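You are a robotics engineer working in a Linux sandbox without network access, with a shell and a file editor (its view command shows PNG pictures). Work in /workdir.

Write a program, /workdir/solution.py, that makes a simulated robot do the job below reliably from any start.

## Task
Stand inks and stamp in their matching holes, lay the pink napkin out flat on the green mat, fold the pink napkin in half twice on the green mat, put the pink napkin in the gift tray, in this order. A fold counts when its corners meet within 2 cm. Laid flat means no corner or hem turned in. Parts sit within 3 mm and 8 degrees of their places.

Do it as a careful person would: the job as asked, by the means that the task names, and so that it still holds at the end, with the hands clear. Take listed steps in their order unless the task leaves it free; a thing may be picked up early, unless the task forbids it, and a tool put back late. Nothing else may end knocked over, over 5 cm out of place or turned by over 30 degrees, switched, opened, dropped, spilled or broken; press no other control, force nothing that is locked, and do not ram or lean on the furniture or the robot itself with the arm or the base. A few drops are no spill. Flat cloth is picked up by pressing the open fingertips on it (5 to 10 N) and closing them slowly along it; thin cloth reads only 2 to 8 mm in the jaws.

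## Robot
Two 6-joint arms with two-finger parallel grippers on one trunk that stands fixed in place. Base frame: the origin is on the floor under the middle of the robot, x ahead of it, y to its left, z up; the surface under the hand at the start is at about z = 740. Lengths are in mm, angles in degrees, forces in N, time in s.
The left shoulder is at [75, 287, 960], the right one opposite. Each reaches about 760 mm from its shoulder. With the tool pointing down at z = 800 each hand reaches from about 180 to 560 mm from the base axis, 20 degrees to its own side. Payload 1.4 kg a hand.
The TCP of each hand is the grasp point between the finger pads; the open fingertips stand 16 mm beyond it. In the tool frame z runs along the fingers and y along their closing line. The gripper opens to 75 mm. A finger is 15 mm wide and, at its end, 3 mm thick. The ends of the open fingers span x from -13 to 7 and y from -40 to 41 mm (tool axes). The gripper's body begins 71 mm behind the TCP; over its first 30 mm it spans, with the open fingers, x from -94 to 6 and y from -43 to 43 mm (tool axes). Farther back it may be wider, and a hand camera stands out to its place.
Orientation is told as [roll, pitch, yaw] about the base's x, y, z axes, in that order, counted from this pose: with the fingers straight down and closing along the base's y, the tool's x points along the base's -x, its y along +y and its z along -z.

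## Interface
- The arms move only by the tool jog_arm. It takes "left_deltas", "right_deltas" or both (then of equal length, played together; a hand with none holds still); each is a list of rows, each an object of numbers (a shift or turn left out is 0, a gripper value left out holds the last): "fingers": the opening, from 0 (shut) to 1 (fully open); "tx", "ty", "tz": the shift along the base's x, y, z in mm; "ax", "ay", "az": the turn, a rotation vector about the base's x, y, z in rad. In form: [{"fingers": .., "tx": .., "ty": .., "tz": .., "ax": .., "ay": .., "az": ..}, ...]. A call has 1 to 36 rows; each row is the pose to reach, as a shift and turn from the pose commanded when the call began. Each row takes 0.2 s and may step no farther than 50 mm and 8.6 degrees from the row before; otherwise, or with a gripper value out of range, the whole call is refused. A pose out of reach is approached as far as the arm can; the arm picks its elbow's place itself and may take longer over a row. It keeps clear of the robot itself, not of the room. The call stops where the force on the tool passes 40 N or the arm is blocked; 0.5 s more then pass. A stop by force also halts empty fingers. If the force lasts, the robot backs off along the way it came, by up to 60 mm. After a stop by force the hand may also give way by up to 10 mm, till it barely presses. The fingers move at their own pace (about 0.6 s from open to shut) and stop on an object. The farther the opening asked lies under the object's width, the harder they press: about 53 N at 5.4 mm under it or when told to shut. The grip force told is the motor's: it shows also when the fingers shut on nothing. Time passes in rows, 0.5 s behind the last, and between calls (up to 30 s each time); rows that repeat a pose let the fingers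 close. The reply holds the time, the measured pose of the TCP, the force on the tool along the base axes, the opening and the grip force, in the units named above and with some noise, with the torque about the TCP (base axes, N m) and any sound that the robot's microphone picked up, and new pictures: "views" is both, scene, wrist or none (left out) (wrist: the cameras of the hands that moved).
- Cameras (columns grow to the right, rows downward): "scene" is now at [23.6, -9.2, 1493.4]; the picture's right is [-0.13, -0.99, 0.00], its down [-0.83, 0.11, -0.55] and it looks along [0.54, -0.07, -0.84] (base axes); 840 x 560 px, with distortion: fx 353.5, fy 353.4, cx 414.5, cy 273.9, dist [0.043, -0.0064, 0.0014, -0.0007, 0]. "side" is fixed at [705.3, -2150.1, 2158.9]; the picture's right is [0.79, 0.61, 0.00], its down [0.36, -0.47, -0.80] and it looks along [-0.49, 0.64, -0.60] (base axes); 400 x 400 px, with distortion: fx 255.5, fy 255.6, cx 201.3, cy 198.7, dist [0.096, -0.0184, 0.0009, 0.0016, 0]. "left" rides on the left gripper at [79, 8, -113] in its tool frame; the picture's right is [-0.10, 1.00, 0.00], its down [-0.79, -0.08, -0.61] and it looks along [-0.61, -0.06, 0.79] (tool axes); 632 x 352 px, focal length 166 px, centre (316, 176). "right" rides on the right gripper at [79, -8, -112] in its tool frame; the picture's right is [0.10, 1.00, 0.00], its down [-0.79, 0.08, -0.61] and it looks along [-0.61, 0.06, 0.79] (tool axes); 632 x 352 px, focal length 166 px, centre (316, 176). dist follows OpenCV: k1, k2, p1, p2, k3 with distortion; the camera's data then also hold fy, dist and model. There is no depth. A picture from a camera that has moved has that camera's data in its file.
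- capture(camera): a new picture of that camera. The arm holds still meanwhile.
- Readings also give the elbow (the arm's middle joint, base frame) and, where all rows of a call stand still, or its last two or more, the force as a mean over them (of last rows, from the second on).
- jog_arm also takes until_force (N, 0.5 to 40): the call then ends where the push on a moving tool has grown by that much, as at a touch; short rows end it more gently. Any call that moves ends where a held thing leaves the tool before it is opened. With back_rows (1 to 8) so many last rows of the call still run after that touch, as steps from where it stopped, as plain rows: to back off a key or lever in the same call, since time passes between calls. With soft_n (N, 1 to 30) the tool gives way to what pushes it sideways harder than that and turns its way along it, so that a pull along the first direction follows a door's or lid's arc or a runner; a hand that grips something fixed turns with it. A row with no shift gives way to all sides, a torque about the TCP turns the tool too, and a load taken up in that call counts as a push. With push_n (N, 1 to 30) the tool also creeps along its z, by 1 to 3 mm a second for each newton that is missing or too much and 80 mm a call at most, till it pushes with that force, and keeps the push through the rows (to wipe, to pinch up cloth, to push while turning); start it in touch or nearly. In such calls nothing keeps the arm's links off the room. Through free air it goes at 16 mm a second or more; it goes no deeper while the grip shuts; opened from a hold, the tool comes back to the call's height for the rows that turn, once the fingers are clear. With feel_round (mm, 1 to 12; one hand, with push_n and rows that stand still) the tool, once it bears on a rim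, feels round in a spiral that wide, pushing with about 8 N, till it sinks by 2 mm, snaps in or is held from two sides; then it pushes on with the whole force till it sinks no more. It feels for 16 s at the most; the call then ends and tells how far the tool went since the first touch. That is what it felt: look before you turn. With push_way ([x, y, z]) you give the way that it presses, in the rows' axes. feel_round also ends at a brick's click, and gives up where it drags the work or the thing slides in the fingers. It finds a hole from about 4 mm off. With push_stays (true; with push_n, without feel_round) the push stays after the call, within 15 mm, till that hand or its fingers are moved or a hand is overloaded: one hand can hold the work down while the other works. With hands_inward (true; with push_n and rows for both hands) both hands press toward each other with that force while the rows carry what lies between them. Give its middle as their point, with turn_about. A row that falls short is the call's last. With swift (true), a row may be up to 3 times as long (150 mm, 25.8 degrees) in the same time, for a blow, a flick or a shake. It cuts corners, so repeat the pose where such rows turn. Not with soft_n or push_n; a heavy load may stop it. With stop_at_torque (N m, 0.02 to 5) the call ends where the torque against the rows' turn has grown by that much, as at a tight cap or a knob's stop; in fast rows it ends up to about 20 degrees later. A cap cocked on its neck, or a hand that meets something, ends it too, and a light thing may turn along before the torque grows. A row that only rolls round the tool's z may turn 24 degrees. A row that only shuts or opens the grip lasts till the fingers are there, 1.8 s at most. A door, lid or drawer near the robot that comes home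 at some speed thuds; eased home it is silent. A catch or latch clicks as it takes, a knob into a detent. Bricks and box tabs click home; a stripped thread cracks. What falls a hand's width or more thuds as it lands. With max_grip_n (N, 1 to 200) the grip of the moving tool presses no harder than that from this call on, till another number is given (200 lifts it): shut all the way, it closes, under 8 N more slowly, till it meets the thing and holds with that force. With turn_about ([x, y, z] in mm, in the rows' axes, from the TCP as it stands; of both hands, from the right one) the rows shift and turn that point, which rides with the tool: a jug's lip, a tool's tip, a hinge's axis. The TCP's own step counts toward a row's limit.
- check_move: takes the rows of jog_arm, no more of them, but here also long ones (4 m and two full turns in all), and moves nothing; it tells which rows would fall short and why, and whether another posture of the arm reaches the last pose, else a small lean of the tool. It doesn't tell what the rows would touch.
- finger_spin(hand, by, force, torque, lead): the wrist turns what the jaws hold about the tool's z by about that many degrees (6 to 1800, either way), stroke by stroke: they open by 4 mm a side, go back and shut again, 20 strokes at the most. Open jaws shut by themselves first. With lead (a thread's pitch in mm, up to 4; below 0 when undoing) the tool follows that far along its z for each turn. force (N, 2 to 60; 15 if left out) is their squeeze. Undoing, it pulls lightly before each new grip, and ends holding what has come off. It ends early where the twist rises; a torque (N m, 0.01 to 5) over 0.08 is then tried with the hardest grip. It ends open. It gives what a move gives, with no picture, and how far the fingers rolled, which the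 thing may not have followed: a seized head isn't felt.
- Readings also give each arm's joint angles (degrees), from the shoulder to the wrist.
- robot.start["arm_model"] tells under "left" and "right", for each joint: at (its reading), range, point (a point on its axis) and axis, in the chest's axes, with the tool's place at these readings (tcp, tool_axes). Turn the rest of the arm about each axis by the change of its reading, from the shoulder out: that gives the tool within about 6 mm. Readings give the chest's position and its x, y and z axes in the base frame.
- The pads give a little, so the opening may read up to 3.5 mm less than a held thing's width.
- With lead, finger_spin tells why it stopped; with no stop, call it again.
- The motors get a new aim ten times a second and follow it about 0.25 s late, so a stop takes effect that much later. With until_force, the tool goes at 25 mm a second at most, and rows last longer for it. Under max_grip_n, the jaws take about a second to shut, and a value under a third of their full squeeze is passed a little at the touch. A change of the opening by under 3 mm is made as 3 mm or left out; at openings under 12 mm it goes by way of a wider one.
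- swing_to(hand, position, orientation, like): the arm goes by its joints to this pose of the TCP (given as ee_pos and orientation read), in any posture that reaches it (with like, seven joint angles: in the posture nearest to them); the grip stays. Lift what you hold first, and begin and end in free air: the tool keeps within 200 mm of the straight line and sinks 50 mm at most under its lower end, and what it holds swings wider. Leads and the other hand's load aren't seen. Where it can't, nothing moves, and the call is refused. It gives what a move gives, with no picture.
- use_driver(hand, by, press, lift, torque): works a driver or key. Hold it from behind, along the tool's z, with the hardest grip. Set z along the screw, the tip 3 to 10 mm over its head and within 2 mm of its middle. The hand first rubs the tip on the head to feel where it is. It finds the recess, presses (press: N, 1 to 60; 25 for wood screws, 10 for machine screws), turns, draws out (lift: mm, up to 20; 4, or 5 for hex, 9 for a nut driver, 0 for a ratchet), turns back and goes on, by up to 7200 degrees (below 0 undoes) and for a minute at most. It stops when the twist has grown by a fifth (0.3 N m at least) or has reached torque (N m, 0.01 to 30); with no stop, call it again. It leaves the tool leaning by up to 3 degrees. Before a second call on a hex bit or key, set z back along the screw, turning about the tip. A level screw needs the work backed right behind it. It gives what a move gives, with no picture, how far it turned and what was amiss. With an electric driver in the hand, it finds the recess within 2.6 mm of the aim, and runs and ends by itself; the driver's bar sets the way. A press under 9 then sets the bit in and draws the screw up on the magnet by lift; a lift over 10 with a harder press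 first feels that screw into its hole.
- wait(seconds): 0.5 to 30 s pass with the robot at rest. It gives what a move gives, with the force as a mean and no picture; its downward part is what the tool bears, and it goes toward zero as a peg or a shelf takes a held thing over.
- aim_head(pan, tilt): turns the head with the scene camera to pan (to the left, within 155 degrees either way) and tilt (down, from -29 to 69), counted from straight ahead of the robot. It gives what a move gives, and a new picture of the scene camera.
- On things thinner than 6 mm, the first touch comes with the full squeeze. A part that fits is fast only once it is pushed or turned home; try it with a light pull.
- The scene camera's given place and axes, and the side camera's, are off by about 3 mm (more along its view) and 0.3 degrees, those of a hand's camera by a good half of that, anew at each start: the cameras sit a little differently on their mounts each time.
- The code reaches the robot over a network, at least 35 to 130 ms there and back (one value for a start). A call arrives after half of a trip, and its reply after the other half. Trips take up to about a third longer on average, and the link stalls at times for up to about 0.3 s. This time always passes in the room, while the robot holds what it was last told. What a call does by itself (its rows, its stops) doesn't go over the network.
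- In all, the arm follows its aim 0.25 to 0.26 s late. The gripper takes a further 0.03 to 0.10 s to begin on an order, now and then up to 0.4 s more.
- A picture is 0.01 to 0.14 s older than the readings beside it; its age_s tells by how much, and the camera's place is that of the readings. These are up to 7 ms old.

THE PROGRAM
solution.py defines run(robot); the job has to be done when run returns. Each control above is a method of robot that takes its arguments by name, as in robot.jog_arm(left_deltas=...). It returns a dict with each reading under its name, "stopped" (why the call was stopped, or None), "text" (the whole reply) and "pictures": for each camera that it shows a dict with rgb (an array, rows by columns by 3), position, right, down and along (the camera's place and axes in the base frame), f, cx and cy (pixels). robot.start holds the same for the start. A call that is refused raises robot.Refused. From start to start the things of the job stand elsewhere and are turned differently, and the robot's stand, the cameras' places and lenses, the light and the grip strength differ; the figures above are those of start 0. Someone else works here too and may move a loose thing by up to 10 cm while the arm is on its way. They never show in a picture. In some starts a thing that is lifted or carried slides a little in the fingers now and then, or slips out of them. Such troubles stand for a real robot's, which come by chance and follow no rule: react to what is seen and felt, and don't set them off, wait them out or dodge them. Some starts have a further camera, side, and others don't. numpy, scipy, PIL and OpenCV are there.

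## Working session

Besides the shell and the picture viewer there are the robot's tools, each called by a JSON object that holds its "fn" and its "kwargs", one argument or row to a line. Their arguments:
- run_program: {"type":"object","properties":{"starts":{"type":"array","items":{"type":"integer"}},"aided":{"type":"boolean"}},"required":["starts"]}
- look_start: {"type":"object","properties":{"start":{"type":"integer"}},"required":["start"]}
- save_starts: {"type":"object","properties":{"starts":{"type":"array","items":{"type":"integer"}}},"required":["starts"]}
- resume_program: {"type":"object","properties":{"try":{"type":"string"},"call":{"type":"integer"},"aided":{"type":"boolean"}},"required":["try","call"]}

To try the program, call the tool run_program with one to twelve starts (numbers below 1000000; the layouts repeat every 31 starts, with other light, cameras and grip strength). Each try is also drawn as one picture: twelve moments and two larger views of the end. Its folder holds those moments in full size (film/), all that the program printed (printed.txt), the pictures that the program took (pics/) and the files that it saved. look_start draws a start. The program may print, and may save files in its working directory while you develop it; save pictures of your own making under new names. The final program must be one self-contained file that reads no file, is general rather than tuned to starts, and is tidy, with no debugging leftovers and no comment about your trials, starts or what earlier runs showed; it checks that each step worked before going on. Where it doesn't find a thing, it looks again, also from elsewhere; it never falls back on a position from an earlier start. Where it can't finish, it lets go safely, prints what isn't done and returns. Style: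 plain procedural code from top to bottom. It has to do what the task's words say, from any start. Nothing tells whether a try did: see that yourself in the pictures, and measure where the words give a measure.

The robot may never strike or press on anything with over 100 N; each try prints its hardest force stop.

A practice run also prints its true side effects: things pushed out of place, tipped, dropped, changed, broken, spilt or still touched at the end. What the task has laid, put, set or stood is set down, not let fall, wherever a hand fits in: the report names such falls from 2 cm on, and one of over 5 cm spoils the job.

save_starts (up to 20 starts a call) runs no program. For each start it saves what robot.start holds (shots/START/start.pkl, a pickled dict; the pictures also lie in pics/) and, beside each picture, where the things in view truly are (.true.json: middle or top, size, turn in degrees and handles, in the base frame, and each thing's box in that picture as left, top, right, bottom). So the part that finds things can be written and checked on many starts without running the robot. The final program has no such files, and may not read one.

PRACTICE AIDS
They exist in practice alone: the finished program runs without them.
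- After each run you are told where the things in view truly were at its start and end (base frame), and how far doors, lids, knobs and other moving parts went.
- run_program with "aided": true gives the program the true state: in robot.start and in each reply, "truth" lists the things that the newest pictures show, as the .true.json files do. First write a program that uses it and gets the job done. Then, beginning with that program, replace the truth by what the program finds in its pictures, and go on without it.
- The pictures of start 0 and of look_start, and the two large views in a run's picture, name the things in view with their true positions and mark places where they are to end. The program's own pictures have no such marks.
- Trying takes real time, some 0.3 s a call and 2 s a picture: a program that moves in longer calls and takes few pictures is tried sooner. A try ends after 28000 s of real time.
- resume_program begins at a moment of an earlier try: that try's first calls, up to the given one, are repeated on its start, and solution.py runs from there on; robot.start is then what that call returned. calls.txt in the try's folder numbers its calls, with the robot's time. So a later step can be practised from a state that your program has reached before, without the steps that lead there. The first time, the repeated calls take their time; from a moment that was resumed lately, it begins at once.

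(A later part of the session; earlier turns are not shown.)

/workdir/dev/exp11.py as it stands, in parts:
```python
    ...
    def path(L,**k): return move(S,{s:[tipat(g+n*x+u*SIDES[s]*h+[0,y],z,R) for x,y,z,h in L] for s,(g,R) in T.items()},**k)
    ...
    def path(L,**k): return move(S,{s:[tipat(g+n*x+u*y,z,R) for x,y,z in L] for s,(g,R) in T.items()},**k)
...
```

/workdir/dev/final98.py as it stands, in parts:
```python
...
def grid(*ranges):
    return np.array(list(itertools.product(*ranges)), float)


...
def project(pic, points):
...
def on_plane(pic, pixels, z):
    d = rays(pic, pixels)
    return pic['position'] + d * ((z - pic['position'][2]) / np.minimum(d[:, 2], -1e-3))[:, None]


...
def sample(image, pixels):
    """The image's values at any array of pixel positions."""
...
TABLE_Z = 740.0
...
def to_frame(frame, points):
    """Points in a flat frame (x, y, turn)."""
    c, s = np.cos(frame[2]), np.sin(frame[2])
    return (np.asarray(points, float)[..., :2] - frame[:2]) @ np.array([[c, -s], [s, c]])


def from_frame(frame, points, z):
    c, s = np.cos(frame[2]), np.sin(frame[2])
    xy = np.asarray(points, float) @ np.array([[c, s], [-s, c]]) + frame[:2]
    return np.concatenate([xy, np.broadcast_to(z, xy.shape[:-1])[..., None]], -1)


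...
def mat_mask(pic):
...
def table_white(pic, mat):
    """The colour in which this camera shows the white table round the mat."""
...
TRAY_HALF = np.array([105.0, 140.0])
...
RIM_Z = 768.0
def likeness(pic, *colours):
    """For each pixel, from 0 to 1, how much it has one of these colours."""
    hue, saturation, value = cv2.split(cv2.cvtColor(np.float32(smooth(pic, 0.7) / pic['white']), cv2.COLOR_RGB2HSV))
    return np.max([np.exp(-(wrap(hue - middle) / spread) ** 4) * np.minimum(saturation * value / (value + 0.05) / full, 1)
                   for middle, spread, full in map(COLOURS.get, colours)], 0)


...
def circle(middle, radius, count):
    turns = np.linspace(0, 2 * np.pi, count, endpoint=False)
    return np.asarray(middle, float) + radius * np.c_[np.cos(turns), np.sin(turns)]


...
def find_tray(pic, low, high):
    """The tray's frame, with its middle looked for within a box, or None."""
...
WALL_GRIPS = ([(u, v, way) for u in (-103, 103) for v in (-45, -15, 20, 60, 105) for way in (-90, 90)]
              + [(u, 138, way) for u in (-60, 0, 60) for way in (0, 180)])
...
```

```bash
cd /workdir; sed -n 705,719p solution.py; cat > dev/t70.py <<'EOF'
import glob,json,sys,time
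exec(open('/workdir/dev/final98.py').read())
def load(f):
    p=json.load(open(f[:-4]+'.json'));p['rgb']=cv2.imread(f)[...,::-1].copy();p['position']=np.array(p['position']);return p
MAT={23:(525,0),28:(475,50),20:(525,0),22:(375,0)}
tiles=[]
for n,k in ((28,904),(23,1319)):
    fs=sorted(glob.glob('/workdir/runs/098_start%d/pics/*_scene.png'%n),key=lambda f:int(f.split('/')[-1].split('_')[0]))
    mat=np.r_[MAT[n],0.];white=table_white(load(fs[2]),mat)
    pic=load('/workdir/runs/098_start%d/pics/%d_scene.png'%(n,k));pic['white']=white
    t0=time.time();t=find_tray(pic,mat[:2]+[-200,40],mat[:2]+[250,500]);print(time.time()-t0)
    c=t[:2];g=np.moveaxis(np.indices((500,500)),0,-1)*-0.9+225+c
    px=project(pic,np.dstack([g,np.full((500,500),RIM_Z)]))
    tiles.append((sample(likeness(pic,'brown'),px)*255).astype(np.uint8))
cv2.imwrite('/workdir/dev/m4.png',np.hstack(tiles))
EOF
python3 dev/t70.py
```

```text
def tray_scores(pic, images, frames):
    """How well the tray fits the picture in each of these frames: rings on a white strip, and a brown floor."""
    def seen(image, points, z):
        c, s = np.cos(frames[:, 2:]), np.sin(frames[:, 2:])
        x, y = frames[:, :1] + c * points[:, 0] - s * points[:, 1], frames[:, 1:2] + s * points[:, 0] + c * points[:, 1]
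        return sample(image, project(pic, np.stack([x, y, np.full_like(x, z)], -1))).mean(1)

    rings = np.mean([seen(images[colour], circle(hole, RINGS[colour] - 2.3, 12), STRIP_Z) for colour, hole in HOLES.items()], 0)
    strip = seen(images['any'], grid(np.linspace(-90, 90, 9), [-131, -81]), STRIP_Z)
    floor = seen(images['brown'], grid([-85, 0, 85], [-50, 30, 120]), STRIP_Z - 10)
    return rings * (1 - strip) * (0.5 + 0.5 * floor)


0.24582600593566895
0.23566794395446777
```

View /workdir/dev/m4.png

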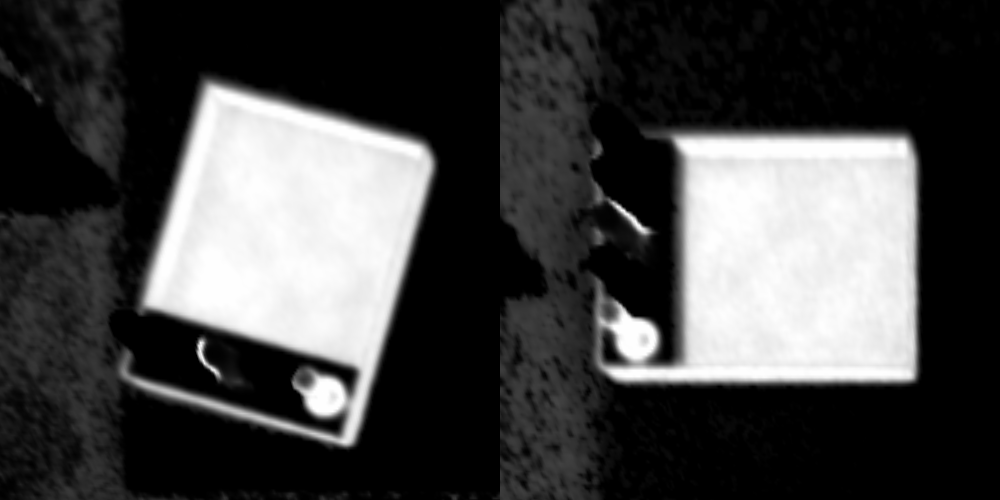

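```bash
cd /workdir; cat > dev/t71.py <<'EOF'
import glob,json,sys,time,pickle,os
exec(open('/workdir/dev/final98.py').read())
def load(f):
    p=json.load(open(f[:-4]+'.json'));p['rgb']=cv2.imread(f)[...,::-1].copy();p['position']=np.array(p['position']);return p
def seen(pic, image, frames, points, z):
    c, s = np.cos(frames[:, 2:]), np.sin(frames[:, 2:])
    x, y = frames[:, :1] + c * points[:, 0] - s * points[:, 1], frames[:, 1:2] + s * points[:, 0] + c * points[:, 1]
    return sample(image, project(pic, np.stack([x, y, np.zeros_like(x) + z], -1))).mean(1)
def fit_walls(pic, brown, frame):
    marks = np.r_[grid([-105, 105], range(-50, 131, 20)), grid(range(-90, 91, 12), [140])]
    outward = (np.abs(marks) == TRAY_HALF) * np.sign(marks)
    z = np.where(((to_frame(frame, pic['position']) - marks) * outward).sum(1) > 0, TABLE_Z, RIM_Z)
    for size, reach in ((4, 10), (1, 3)):
        frames = frame + size * grid(range(-reach, reach + 1), range(-reach, reach + 1), np.arange(-5, 6) / 120)
        scores = seen(pic, brown, frames, marks - 3 * outward, z) - seen(pic, brown, frames, marks + 3 * outward, z)
        frame = frames[scores.argmax()]
    return frame, scores.max()
def work(d):
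    out=[]
    fs=sorted(glob.glob(d+'/pics/*_scene.png'),key=lambda f:int(f.split('/')[-1].split('_')[0]))
    if len(fs)<20: return out
    p0=load(fs[2]);m=mat_mask(p0)
    ys,xs=np.nonzero(m);c=on_plane(p0,np.c_[xs,ys][::20],742.)[:,:2];mid=(np.percentile(c,1,0)+np.percentile(c,99,0))/2
    mat=np.r_[mid,0.];white=table_white(p0,mat)
    for f in [fs[2],fs[len(fs)//2]]+fs[-13::3]:
        pic=load(f);pic['white']=white
        t=find_tray(pic,mat[:2]+[-200,40],mat[:2]+[250,500])
        if t is None: out.append((f,None,None,0,white));continue
        t0=time.time();w,s=fit_walls(pic,likeness(pic,'brown'),t)
        out.append((f,t,w,s,white))
    return out
if __name__=='__main__':
    from multiprocessing import Pool
    ds=sorted(glob.glob('/workdir/runs/09[5678]_*'))+['/workdir/runs/092_start48','/workdir/runs/082_start17']
    with Pool(2) as p: R=sum(p.map(work,ds,1),[])
    pickle.dump(R,open('/workdir/dev/walls.pkl','wb'))
    print(len(R),'not found',sum(r[1] is None for r in R))
    R=[r for r in R if r[1] is not None]
    D=np.array([np.r_[to_frame(r[1],r[2][:2]),np.degrees(r[2][2]-r[1][2]),r[3]] for r in R])
    print('percentiles du dv dturn score');print(np.percentile(D,[1,5,25,50,75,95,99],0).round(2))
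    for r,d in zip(R,D):
        if np.hypot(*d[:2])>6 or d[3]<0.4: print(r[0][14:],(r[1]*[1,1,57.3]).round(),d.round(2))
EOF
OMP_NUM_THREADS=1 OPENBLAS_NUM_THREADS=1 timeout 170 python3 dev/t71.py; sed -n 1225,1310p runs/098_start23/calls.txt | awk '{printf "%s:%.1f%s ", $1, $2-p, substr($4,1,1); p=$2}'
```

```text
259 not found 7
percentiles du dv dturn score
[[-15.19  -6.83  -0.95   0.47]
 [ -3.19  -5.11  -0.48   0.52]
 [ -1.11  -3.16   0.     0.61]
 [  0.    -1.9    0.     0.67]
 [  1.21  -0.07   0.48   0.73]
 [  3.73   2.78   1.43   0.78]
 [ 19.12   6.19   2.62   0.83]]
095_start62/pics/037_scene.png [486. 256. 125.] [ 3.16 -5.91  0.95  0.64]
095_start63/pics/808_scene.png [511. 356. 283.] [ 1.29 -3.37  0.    0.37]
095_start67/pics/036_scene.png [439. 438. 189.] [-3.11 -6.58 -0.48  0.6 ]
095_start74/pics/898_scene.png [535. 443.  82.] [-8.91 -1.3   4.77  0.6 ]
096_start100/pics/036_scene.png [402. 164. 212.] [-5.71 -3.52  0.48  0.69]
096_start106/pics/509_scene.png [407. 378. 356.] [ -1.7  -32.2   -0.95   0.23]
096_start109/pics/036_scene.png [564. 253. 248.] [-7.62 -5.19 -0.48  0.54]
096_start109/pics/544_scene.png [548. 373. 267.] [-0.72 -6.04  0.48  0.52]
096_start109/pics/717_scene.png [548. 373. 267.] [-0.72 -6.04  0.48  0.51]
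096_start109/pics/754_scene.png [548. 373. 267.] [-0.72 -6.04  0.48  0.52]
096_start109/pics/804_scene.png [548. 372. 267.] [-1.63 -7.1   0.48  0.51]
096_start109/pics/840_scene.png [548. 373. 267.] [-0.72 -6.04  0.48  0.52]
096_start109/pics/895_scene.png [548. 373. 267.] [-0.72 -6.04  0.48  0.51]
098_start21/pics/037_scene.png [405. 286. 164.] [ 0.7  -6.04  0.48  0.69]
098_start23/pics/1378_scene.png [560. 389. 180.] [14.9  17.09  0.    0.58]
098_start24/pics/037_scene.png [437. 260. 153.] [ 1.44 -7.14  0.    0.73]
098_start28/pics/037_scene.png [462. 309. 239.] [-9.08 -4.3   0.    0.55]
098_start28/pics/603_scene.png [455. 436. 254.] [19.11 -4.89  0.48  0.48]
098_start28/pics/870_scene.png [455. 436. 254.] [19.11 -4.89  0.48  0.47]
098_start28/pics/882_scene.png [455. 436. 254.] [19.11 -4.89  0.    0.47]
098_start28/pics/916_scene.png [454. 436. 254.] [19.13 -4.78  0.48  0.47]
098_start28/pics/945_scene.png [454. 436. 254.] [19.13 -4.78  0.48  0.47]
098_start28/pics/969_scene.png [454. 436. 254.] [19.13 -4.8   0.48  0.47]
092_start48/pics/644_scene.png [364. 387.  74.] [-16.19   5.83   0.     0.65]
092_start48/pics/897_scene.png [364. 385.  75.] [-15.19   6.19  -0.48   0.64]
092_start48/pics/933_scene.png [364. 385.  75.] [-15.19   6.19   0.     0.64]
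092_start48/pics/969_scene.png [364. 387.  74.] [-16.19   5.83   0.     0.64]
092_start48/pics/1011_scene.png [364. 386.  75.] [-15.19   6.19   0.     0.64]
092_start48/pics/1046_scene.png [364. 386.  75.] [-15.19   6.19   0.     0.66]
1225:2254.6j 1226:3.7j 1227:1.8j 1228:1.2j 1229:5.1j 1230:1.0j 1231:1.3j 1232:1.2j 1233:3.5j 1234:0.1c 1235:3.3j 1236:6.1j 1237:1.6j 1238:1.2j 1239:0.9j 1240:1.0j 1241:1.0j 1242:2.7j 1243:2.4j 1244:1.0j 1245:2.8j 1246:3.9j 1247:1.6j 1248:0.9j 1249:1.0j 1250:0.9j 1251:2.4j 1252:1.5j 1253:1.4j 1254:2.2j 1255:4.8j 1256:0.9j 1257:4.2j 1258:1.8j 1259:1.4j 1260:5.0j 1261:0.0c 1262:3.9j 1263:1.2j 1264:1.1j 1265:1.0j 1266:0.9j 1267:1.0j 1268:2.4j 1269:3.5j 1270:1.3j 1271:4.0j 1272:0.1c 1273:3.6j 1274:1.2j 1275:1.1j 1276:1.0j 1277:2.3j 1278:2.1j 1279:1.0j 1280:2.1j 1281:2.2j 1282:1.7j 1283:3.8j 1284:0.0c 1285:0.2c 1286:0.5c 1287:5.1j 1288:1.0j 1289:1.0j 1290:1.0j 1291:1.3j 1292:1.0j 1293:1.0j 1294:1.3j 1295:1.4j 1296:4.1j 1297:0.1c 1298:5.3j 1299:1.0j 1300:1.0j 1301:0.9j 1302:1.3j 1303:1.0j 1304:1.7j 1305:1.2j 1306:1.5j 1307:1.4j 1308:4.2j 1309:0.0c 1310:5.4j 
```

```bash
cd /workdir; cat > dev/t72.py <<'EOF'
import sys;sys.path.insert(0,'/workdir/dev')
from t71 import *
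R=pickle.load(open('/workdir/dev/walls.pkl','rb'))
want=['095_start74/pics/898','096_start106/pics/509','096_start109/pics/036','096_start109/pics/544','098_start23/pics/1378','098_start28/pics/037','098_start28/pics/882','092_start48/pics/897']
tiles=[]
for w in want:
    f,t,n,s,white=[r for r in R if w in r[0]][0]
    pic=load(f);c=n[:2];g=np.moveaxis(np.indices((400,400)),0,-1)*-1.0+200+c
    im=sample(pic['rgb'].astype(np.float32),project(pic,np.dstack([g,np.full((400,400),RIM_Z)]))).clip(0,255).astype(np.uint8).copy()
    px=lambda p:tuple(int(round(v)) for v in ((200+c-p[:2]))[::-1])
    for u,v,way in WALL_GRIPS:
        cv2.circle(im,px(from_frame(t,[u,v],0)),2,(255,0,0),-1);cv2.circle(im,px(from_frame(n,[u,v],0)),2,(0,255,255),-1)
    cv2.putText(im,'%s %.2f'%(w,s),(2,14),0,.5,(255,255,0));tiles.append(im)
cv2.imwrite('/workdir/dev/m5.png',np.vstack([np.hstack(tiles[:4]),np.hstack(tiles[4:])])[...,::-1])
print([r[0][14:] for r in R if r[1] is None])
EOF
python3 dev/t72.py
```

```text
['095_start62/pics/640_scene.png', '095_start67/pics/828_scene.png', '095_start70/pics/813_scene.png', '095_start73/pics/678_scene.png', '096_start93/pics/627_scene.png', '098_start20/pics/953_scene.png', '082_start17/pics/635_scene.png']
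```

View /workdir/dev/m5.png

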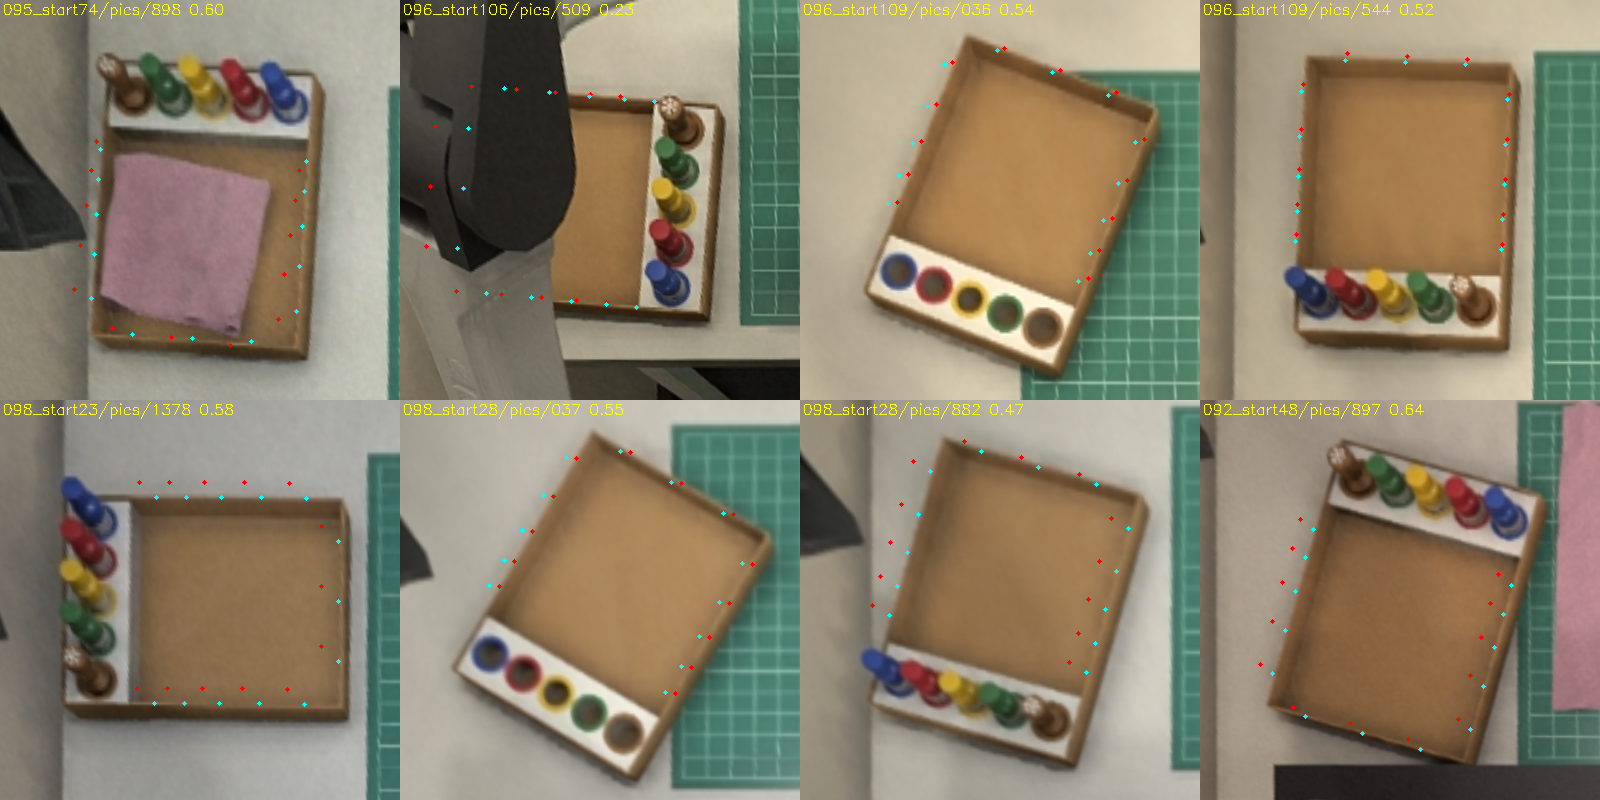

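```bash
cd /workdir; cat > dev/t73.py <<'EOF'
import sys;sys.path.insert(0,'/workdir/dev')
from t71 import *
R=[r for r in pickle.load(open('/workdir/dev/walls.pkl','rb')) if r[1] is not None]
E=[r for r in R if int(r[0].split('/')[-1].split('_')[0])<60]
def fit(pic, brown, frame, footz, wfoot, gap, inset):
    marks = np.r_[grid([-105, 105], range(-50, 131, 20)), grid(range(-90, 91, 12), [140])]
    outward = (np.abs(marks) == TRAY_HALF) * np.sign(marks)
    marks=marks-inset*outward
    facing=((to_frame(frame, pic['position']) - marks) * outward).sum(1) > 0
    z = np.where(facing, footz, RIM_Z);w=np.where(facing,wfoot,1.);w/=w.sum()
    def S_(frames,points):
        c, s = np.cos(frames[:, 2:]), np.sin(frames[:, 2:])
        x, y = frames[:, :1] + c * points[:, 0] - s * points[:, 1], frames[:, 1:2] + s * points[:, 0] + c * points[:, 1]
        return sample(brown, project(pic, np.stack([x, y, np.zeros_like(x) + z], -1)))@w
    for size, reach in ((3, 4), (1, 3)):
        frames = frame + size * grid(range(-reach, reach + 1), range(-reach, reach + 1), np.arange(-2, 3) / 120)
        scores = S_(frames, marks - gap * outward) - S_(frames, marks + gap * outward)
        frame = frames[scores.argmax()]
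    return frame, scores.max()
P=[]
for f,t,n,s,white in E:
    pic=load(f);pic['white']=white;P.append((f,pic,likeness(pic,'brown'),t))
print(len(P))
for par in [(740,1,3,0),(740,.4,3,0),(744,1,3,0),(744,1,5,0),(740,1,5,0),(740,1,5,2),(744,1,4,1),(744,.4,4,1),(742,1,6,1)]:
    D=[]
    for f,pic,b,t in P:
        w,s=fit(pic,b,t,*par);D.append(np.r_[to_frame(t,w[:2]),np.degrees(w[2]-t[2]),s])
    D=np.array(D);print(par,'mean',D.mean(0).round(2),'sd',D.std(0).round(2),'max',np.abs(D[:,:3]).max(0).round(1),'min score',D[:,3].min().round(2),flush=True)
EOF
OMP_NUM_THREADS=1 timeout 100 python3 dev/t73.py; python3 - <<'EOF'
import json,glob
print({tuple(t['size']) for f in glob.glob('/workdir/shots/*/pics/000_scene.true.json') for t in json.load(open(f))['things'] if t['name']=='gift tray'})
for n in (28,23,21): 
    j=json.load(open('/workdir/runs/098_start%d/pics/037_scene.json'%n));print({k:j[k] for k in j if k in('position','f','fy','cx','cy','dist')})
EOF
```

```text
37
(740, 1, 3, 0) mean [-0.41 -2.58  0.08  0.66] sd [3.03 2.24 0.56 0.07] max [9.1 7.1 1.4] min score 0.52
(740, 0.4, 3, 0) mean [ 0.22 -2.66 -0.09  0.66] sd [1.89 2.19 0.4  0.08] max [4.1 6.9 1.4] min score 0.49
(744, 1, 3, 0) mean [-0.19 -2.02  0.12  0.68] sd [2.31 1.86 0.44 0.07] max [6.9 5.8 1. ] min score 0.55
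(744, 1, 5, 0) mean [-0.25 -1.64  0.21  0.86] sd [1.57 2.45 0.49 0.06] max [4.6 7.1 1.4] min score 0.72
(740, 1, 5, 0) mean [-0.47 -2.3   0.06  0.84] sd [1.89 2.77 0.46 0.07] max [6.9 8.2 1. ] min score 0.67
(740, 1, 5, 2) mean [-0.44 -0.33  0.14  0.87] sd [1.65 2.8  0.38 0.05] max [4.8 6.  1. ] min score 0.74
(744, 1, 4, 1) mean [-0.24 -0.8   0.25  0.8 ] sd [1.61 2.11 0.36 0.06] max [3.8 4.9 1. ] min score 0.69
(744, 0.4, 4, 1) mean [-0.09 -0.82  0.05  0.8 ] sd [1.17 2.11 0.35 0.07] max [3.6 5.1 1. ] min score 0.66
(742, 1, 6, 1) mean [-0.27 -0.55  0.17  0.91] sd [1.54 2.83 0.37 0.04] max [3.4 7.1 1. ] min score 0.8
{(202.0, 210.0), (210.0, 280.0, 26.0)}
{'position': [22.9, -0.0, 1491.9], 'f': 313.1, 'cx': 414.5, 'cy': 273.9, 'fy': 313.0, 'dist': [0.043, -0.0064, 0.0014, -0.0007, 0]}
{'position': [22.9, -0.2, 1492.0], 'f': 339.1, 'cx': 414.5, 'cy': 273.9, 'fy': 339.0, 'dist': [0.043, -0.0064, 0.0014, -0.0007, 0]}
{'position': [23.0, -0.1, 1492.0], 'f': 377.6, 'cx': 414.5, 'cy': 273.9, 'fy': 377.5, 'dist': [0.043, -0.0064, 0.0014, -0.0007, 0]}
```

```bash
cd /workdir; cat > dev/t74.py <<'EOF'
import pickle,numpy as np
for n in ('tray','home'):
    R,F=pickle.load(open('/workdir/dev/feat_%s.pkl'%n,'rb'))
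    print(n,len(R),list(F[0]))
    print(' | '.join('%.0f:%.0f'%(f['span']+f['blunt'],r['g']) for r,f in sorted(zip(R,F),key=lambda t:t[1]['span']+t[1]['blunt'])))
R,F=pickle.load(open('/workdir/dev/feat_mat.pkl','rb'))
print('mat',' | '.join('%.0f:%.0f'%(f['span']+f['blunt'],r['g']) for r,f in sorted(zip(R,F),key=lambda t:t[1]['span']+t[1]['blunt'])[:90]))
EOF
python3 dev/t74.py; sed -n 1244,1250p solution.py; grep -n "haste(S)" solution.py; sed -n "$(grep -n '^def to_frame' solution.py | cut -d: -f1),+6p" solution.py;  sed -n "$(grep -n '^def in_frames' solution.py | cut -d: -f1),+6p" solution.py; grep -n "seen\b" solution.py | head -20; grep -h -o "\[[0-9]* [0-9]*s r[0-9]*\]" runs/096_start93/printed.txt | tail -1; for d in runs/095_* runs/096_* runs/097_*; do grep -h -o "\[[0-9]* [0-9]*s r[0-9]*\]" $d/printed.txt | tail -1; done | tr '\n' ' '
```

```text
tray 41 ['long', 'short', 'smax', 'smin', 'gap', 'gap38', 'area', 'blunt', 'mis', 'notch', 'wmax', 'wmin', 'diag', 'span', 'way']
11:16 | 11:15 | 13:8 | 13:11 | 14:15 | 16:22 | 16:22 | 17:24 | 17:24 | 17:31 | 18:23 | 18:21 | 18:24 | 19:20 | 19:13 | 20:21 | 20:18 | 20:21 | 21:20 | 21:20 | 21:21 | 21:20 | 22:20 | 24:26 | 24:17 | 24:30 | 24:30 | 24:18 | 25:22 | 25:22 | 27:18 | 29:19 | 29:20 | 30:30 | 31:30 | 34:23 | 34:44 | 35:25 | 43:32 | 48:27 | 55:39
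home 45 ['long', 'short', 'smax', 'smin', 'gap', 'gap38', 'area', 'blunt', 'mis', 'notch', 'wmax', 'wmin', 'diag', 'span', 'way']
9:15 | 10:11 | 10:11 | 10:15 | 12:24 | 12:17 | 12:24 | 12:17 | 15:15 | 15:21 | 15:20 | 15:8 | 16:21 | 17:22 | 17:22 | 17:8 | 17:14 | 18:23 | 18:23 | 19:24 | 21:32 | 21:20 | 22:19 | 22:19 | 23:17 | 24:17 | 24:26 | 25:17 | 25:18 | 25:18 | 27:45 | 27:24 | 27:24 | 28:18 | 28:18 | 28:23 | 29:25 | 29:25 | 31:24 | 34:21 | 49:27 | 49:31 | 52:31 | 52:38 | 52:38
mat 9:18 | 10:18 | 10:18 | 10:11 | 10:18 | 10:16 | 10:17 | 11:9 | 11:20 | 11:9 | 11:20 | 11:20 | 11:13 | 12:13 | 12:13 | 12:23 | 13:17 | 13:19 | 13:18 | 13:22 | 14:21 | 14:22 | 14:23 | 14:20 | 14:14 | 14:21 | 15:22 | 15:8 | 15:25 | 16:27 | 16:25 | 16:25 | 16:19 | 17:21 | 17:22 | 17:17 | 17:20 | 17:24 | 17:27 | 17:30 | 18:17 | 18:22 | 18:20 | 18:19 | 18:30 | 19:23 | 19:20 | 19:20 | 19:18 | 19:20 | 19:23 | 19:18 | 20:24 | 20:18 | 20:22 | 20:18 | 20:18 | 21:20 | 21:17 | 21:22 | 21:22 | 21:18 | 21:36 | 21:22 | 21:23 | 22:35 | 22:20 | 22:36 | 23:30 | 23:29 | 23:17 | 23:20 | 23:17 | 23:24 | 23:35 | 24:21 | 24:29 | 24:20 | 25:27 | 25:25 | 25:25 | 25:45 | 25:26 | 25:20 | 25:22 | 25:25 | 25:22 | 26:31 | 26:45 | 26:23
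NAPKIN = 312.0
CLOTH_Z = 744.0
SHUT_HAND = hand_points(10)
PRESS_REACH = (275.0, 690.0)
PATIENCE = 3500.0


1813:def haste(S):
1825:    while haste(S) < 1:
1833:        if rough < 8 + 12 * haste(S) and off_rim(S['mat'], line).max() < 0:
1835:            if plan[0] < 260 + 900 * haste(S):
2046:            if misfit(line, 316, 158) < 11 + 14 * haste(S) and (plan := plan_second_fold(S, line))[0] < 300:
2052:            if disorder(line) < 18.5 + 24 * haste(S):
2213:        if misfit(line, 158, 156) > 22 + 12 * haste(S):
2259:        if haste(S) > 0.5:
def to_frame(frame, points):
    """Points in a flat frame (x, y, turn)."""
    c, s = np.cos(frame[2]), np.sin(frame[2])
    return (np.asarray(points, float)[..., :2] - frame[:2]) @ np.array([[c, -s], [s, c]])


def from_frame(frame, points, z):
def in_frames(frames, points):
    """The same points laid out in each of many frames."""
    c, s = np.cos(frames[:, 2:]), np.sin(frames[:, 2:])
    u, v = np.array(points, float).T
    return np.dstack([frames[:, :1] + c * u - s * v, frames[:, 1:2] + s * u + c * v])


520:    seen = place_by_mat(pic, S['mat'], rough)
521:    if seen is None:
523:    S['sightings'][side].append((joints_now(S, side), seen['position'], camera_axes(seen)))
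709:    def seen(image, points, z):
714:    rings = np.mean([seen(images[colour], circle(hole, RINGS[colour] - 2.3, 12), STRIP_Z) for colour, hole in HOLES.items()], 0)
715:    strip = seen(images['any'], grid(np.linspace(-90, 90, 9), [-131, -81]), STRIP_Z)
716:    floor = seen(images['brown'], grid([-85, 0, 85], [-50, 30, 120]), STRIP_Z - 10)
754:    marks, to_white, seen = marks[in_view], to_white[in_view], pic
757:        scans = project(seen, from_frame(tray, marks[:, None] + to_white[:, None] * offsets[:, None], STRIP_Z))
771:        seen = nudged(pic, fit.x)
772:    return seen if np.sum(np.abs(fit.fun[:-7]) < 0.3) > max(20, 0.6 * good.sum()) else None
797:    """How far points are from the tray, seen from above."""
802:    """How far points are inside the walls round the tray's free floor, seen from above."""
992:    seen = sight_part(S, side, colour, foot, 40, 0.24)
993:    if seen is None or np.linalg.norm(seen - foot) > 20:
996:    move(S, {side: tips_at(seen + UP * 66, R)}, step=20, hold=1)
998:    if not move(S, {side: tips_at(seen + UP * height, R)}, step=15, hold=1):
1001:    seen = sight_part(S, side, colour, seen, 9, 0.13)
1002:    if seen is None:
1004:    move(S, {side: tips_at(seen + UP * height, R)}, hold=1)
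[703 1330s r1899]
[702 1220s r1701] [784 1358s r2092] [879 1552s r2095] [630 1053s r1457] [839 1473s r2093] [830 1510s r2051] [904 1600s r2096] [811 1443s r2096] [854 1483s r1916] [678 1158s r1642] [905 1583s r2097] [705 1194s r1855] [796 1414s r1893] [573 961s r1174] [810 1416s r1886] [814 1419s r1896] [849 1509s r1893] [817 1449s r1896] [829 1434s r1863] [703 1330s r1899] [703 1258s r1867] [751 1345s r1899] [691 1311s r1612] [630 1198s r1532] [85 148s r227] [79 155s r227] [70 138s r203] [84 151s r212] [64 121s r198] 
```

```bash
cd /workdir; grep -n -B14 -A6 "take_out(S);" runs/095_start64/solution.py | cut -c1-200; grep -n -A14 "FINISHED" runs/095_start64/printed.txt | cut -c1-190 | head -40; grep -c FINISHED runs/0[89]*/printed.txt | grep -v ":0\|:1"; sed -n 1524,1609p solution.py; sed -n 795,806p solution.py
```

```text
2400-            for lean in (0,28)[:3-len(spots)]:
2401-                p=at(xy+8*unit(c-xy),MAT_Z+32);f=reaching(S,side,p,heading(c-xy),lean,5)
2402-                if f and room(S,side,tips_at(p,tool(*f)),hand_points(75))>5:
2403-                    travel(S,side,tips_at(p,tool(*f)),hold=2,fingers={side:75});keep(S,hand_picture(S,side),'close')
2404-            withdraw(S,[side])
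2405-    except TimeoutError: raise
2406-    except Exception: print(traceback.format_exc())
2407-DEV['limit']=2100
2408-RNG=np.random.default_rng()
2409-def pick(o): return o[RNG.integers(len(o))]
2410-_pack=pack_napkin
2411-def pack_napkin(S,undone):
2412-    _pack(S,undone);say('FINISHED',undone)
2413-    while time.time()-DEV['T0']<1400:
2414:        take_out(S);_pack(S,undone);say('FINISHED',undone)
2415-_pinch_once=pinch_once
2416-def pinch_once(S,bites,opening,force,play):
2417-    if opening!=70 or len(bites)<2: return _pinch_once(S,bites,opening,force,play)
2418-    v=pick([1,2,2]);say('VARIANT',v)
2419-    if v==1: return _pinch_once(S,bites,opening,force,play)
2420-    if not come_down(S,bites,opening): return
218:[561 956s r1213] FINISHED []
219-[563 956s r1216] home open 0.26 top 763.0 [[487, 172, 756], [482, 163, 754], [480, 160, 752], [474, 161, 754]] 
220-[572 972s r1254] pinch 34 6 [('l', [369, 178, -22, 3])] [[[4, 2]]] [0.0]
221-[580 988s r1316] pinch 44 10 [('l', [369, 178, -22, 3])] [[[4, 1]]] [2.2]
222-[583 996s r1340] up run 420 wider 0 open 0.09 top 1101.0 [[672, 27, 988], [656, 34, 866], [652, 25, 872], [644, 23, 1037]] 
223-[591 1015s r1390] home open 0.21 top 804.0 [[454, -137, 743], [433, -2, 752], [428, -13, 743], [456, -99, 742]] 
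224-[592 1015s r1392] tray off [ -0.6 -50.2] 29.665774619507005
225-[592 1015s r1392] carry tray [388.  217.3 211.2] [388.6 267.6 181.6] 1.347750414519009 (-103, -15, 90, 5)
226-[599 1026s r1400] wall 2.6 [ 2.   0.  -2.5]
227-[608 1042s r1417] tray off [-2.3  3.8] -2.842170943040401e-14
228-[609 1042s r1418] home open 0.21 top 804.0 [[454, -137, 743], [433, -2, 752], [428, -13, 743], [456, -99, 742]] 
229-[609 1042s r1418] RESULT home [ 38 136  12  90 126  99] area 0.198 rough inf depth [-2.  0.  0.  6.] z [ 1. 10.  1.  0.]
230-[617 1062s r1458] pinch 34 6 [('r', [400, -3, 39, 3])] [[[0, -2]]] [2.1]
231-[620 1069s r1479] up run 490 wider 0 open 0.12 top 1174.0 [[292, 204, 874], [351, 177, 1174], [399, 155, 901], [313, 131, 756]] 
232-[622 1076s r1496] kite open 0.44 top 776.0 [[405, -36, 750], [438, -329, 753], [476, -48, 743], [280, 30, 759]] 
--
319:    take_out(S);_pack(S,undone);say('FINISHED',undone)
320-                ~~~~~^^^^^^^^^^
321-  File "solution.py", line 2264, in pack_napkin
322-    line = fold_twice(S)
323-  File "solution.py", line 2046, in fold_twice
324-    line, plan = lay_flat(S, loose)
325-                 ~~~~~~~~^^^^^^^^^^
326-  File "solution.py", line 1854, in lay_flat
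327-    if near and (step := touch_up(S, line, rough, done)):
328-                         ~~~~~~~~^^^^^^^^^^^^^^^^^^^^^^
329-  File "solution.py", line 1837, in touch_up
330-    if rough > least and ('comb', way) not in done and comb(S, line, way):
331-                                                       ~~~~^^^^^^^^^^^^^^
332-  File "solution.py", line 1790, in comb
333-    return slide(S, line, 60 * way) and slide(S, look_at_napkin(S), -16 * way)
runs/082_start0/printed.txt:2
runs/082_start13/printed.txt:2
runs/082_start15/printed.txt:2
runs/090_start14/printed.txt:2
runs/090_start18/printed.txt:2
runs/090_start19/printed.txt:2
runs/090_start2/printed.txt:2
runs/090_start31/printed.txt:2
runs/090_start38/printed.txt:2
runs/090_start4/printed.txt:2
runs/095_start64/printed.txt:2
def frames_round(S, turns):
    return grid(np.arange(230, 720, 5), S['mat'][1] + np.arange(-420, 150, 5), np.radians(turns))


def in_frames(frames, points):
    """The same points laid out in each of many frames."""
    c, s = np.cos(frames[:, 2:]), np.sin(frames[:, 2:])
    u, v = np.array(points, float).T
    return np.dstack([frames[:, :1] + c * u - s * v, frames[:, 1:2] + s * u + c * v])


def oblong(back, front, half):
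    return np.array([(back, -half), (front, -half), (front, half), (back, half)], float)


def frame_costs(S, frames, footprint, reaches, on_mat=0.0, extra=0.0):
    """For each frame, how badly a footprint keeps clear of the tray and these (side, point, limit) are in reach."""
    covered = in_frames(frames, resampled(np.array(footprint, float), 25))
    gaps = off_tray(S, covered)
    cost = extra + 2 * np.maximum(S['mat'][:2] + [-205, -420] - covered, 0).max((1, 2))
    cost += on_mat * np.maximum(np.abs(to_frame(S['mat'], in_frames(frames, footprint))) - MAT_SIZE / 2 + 25, 0).max(1).sum(1)
    cost += 0.3 * np.maximum(25 - gaps.min(1), 0) ** 2 + 40 * (gaps < 1).sum(1)
    for side, point, limit in reaches:
        point = in_frames(frames, [point])[:, 0]
        far = np.linalg.norm(point - arm_base(side), axis=1)
        cost += np.maximum(far - limit, 0) ** 2 / 100 + np.maximum(260 - far, 0) + np.maximum(265 - point[:, 0], 0)
    return cost


def best_frame(S, frames, *wishes):
    return frames[frame_costs(S, frames, *wishes).argmin()]


def lift(S, goals, length):
    """Takes the hands that hold the napkin up to these poses; two hands turn about their middle."""
    def spread_of(poses):
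        spots = np.array([p + TIP * R[:, 2] for p, R in poses])[:, :2]
        return spots.mean(0), spots - spots.mean(0)

    starts = [S['aim'][side] for side in goals]
    least = min(np.linalg.norm(spread_of(poses)[1][0]) for poses in (starts, goals.values()))
    paths = {side: [(p + UP * 50, R)] for side, (p, R) in zip(goals, starts)}
    for share, height in ((0.3, 0.55), (0.65, 0.85)):
        poses = [between(start, goal, share) for start, goal in zip(starts, goals.values())]
        middle, offsets = spread_of(poses)
        for side, (_, R), offset in zip(goals, poses, offsets):
            spot = middle + unit(offset) * max(np.linalg.norm(offset), least)
            paths[side].append(aloft(S, side, spot, MAT_Z + height * length, heading(R[:, 1]) - 90))
    return move(S, {side: path + [goals[side]] for side, path in paths.items()}, step=32, hold=1)


def lay(S, frame, length, holds, slack=0.0):
    """Lifts the held napkin clear and lays it down so that it trails from the frame's origin along its x.

    holds gives each hand's (y in the frame, yaw).  Two hands part by up to slack more, till the napkin is taut.
    """
    def point(side, ahead):
        return from_frame(frame, [ahead, holds[side][0] + np.sign(holds[side][0]) * wider], 0)[:2]

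    def stage(ahead, z):
        return {side: aloft(S, side, point(side, ahead), z, yaw) for side, (_, yaw) in holds.items()}

    top, run, wider = MAT_Z + length + 12, length + 90, 0.0
    while run > length and not all(point(side, run)[0] > max(250, S['mat'][0] - 200)
                                   and reaching(S, side, at(point(side, run), top), yaw, 2, 6)
                                   for side, (_, yaw) in holds.items()):
        run -= 5
    middle = 0.55 * run
    if not lift(S, stage(middle, top + 20), length):
        return False
    settle(S, holds, 4, 1)
    for _ in range(int(slack / 8)):
        wider += 8
        move(S, stage(middle, top + 20), hold=1)
        settle(S, holds, 4, 1)
        lack = abs(holds['left'][0]) + wider - abreast(tips(S, 'left'), tips(S, 'right'))[1]
        if lack > 7:
            wider -= lack + 5
            break
    move(S, stage(run, top), step=26, hold=3)
    late = 0.6 * (run - length)
    stages = [stage(late + (run - late) * share, MAT_Z + 24 + (top - MAT_Z - 24) * share) for share in (0.8, 0.6, 0.4, 0.2, 0)]
    return (move(S, {side: [poses[side] for poses in stages + [stage(0, MAT_Z + 16)]] for side in holds}, step=26, hold=1)
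            and all(holds_cloth(S, side) for side in holds))



def off_tray(S, points):
    """How far points are from the tray, seen from above."""
    return np.linalg.norm(np.maximum(np.abs(to_frame(S['tray'], points)) - TRAY_HALF, 0), axis=-1)


def within_floor(S, points):
    """How far points are inside the walls round the tray's free floor, seen from above."""
    return (FLOOR_HALF - np.abs(to_frame(S['tray'], points) - FLOOR_MIDDLE)).min(-1)


def room(S, side, pose, points, spared=None):
```

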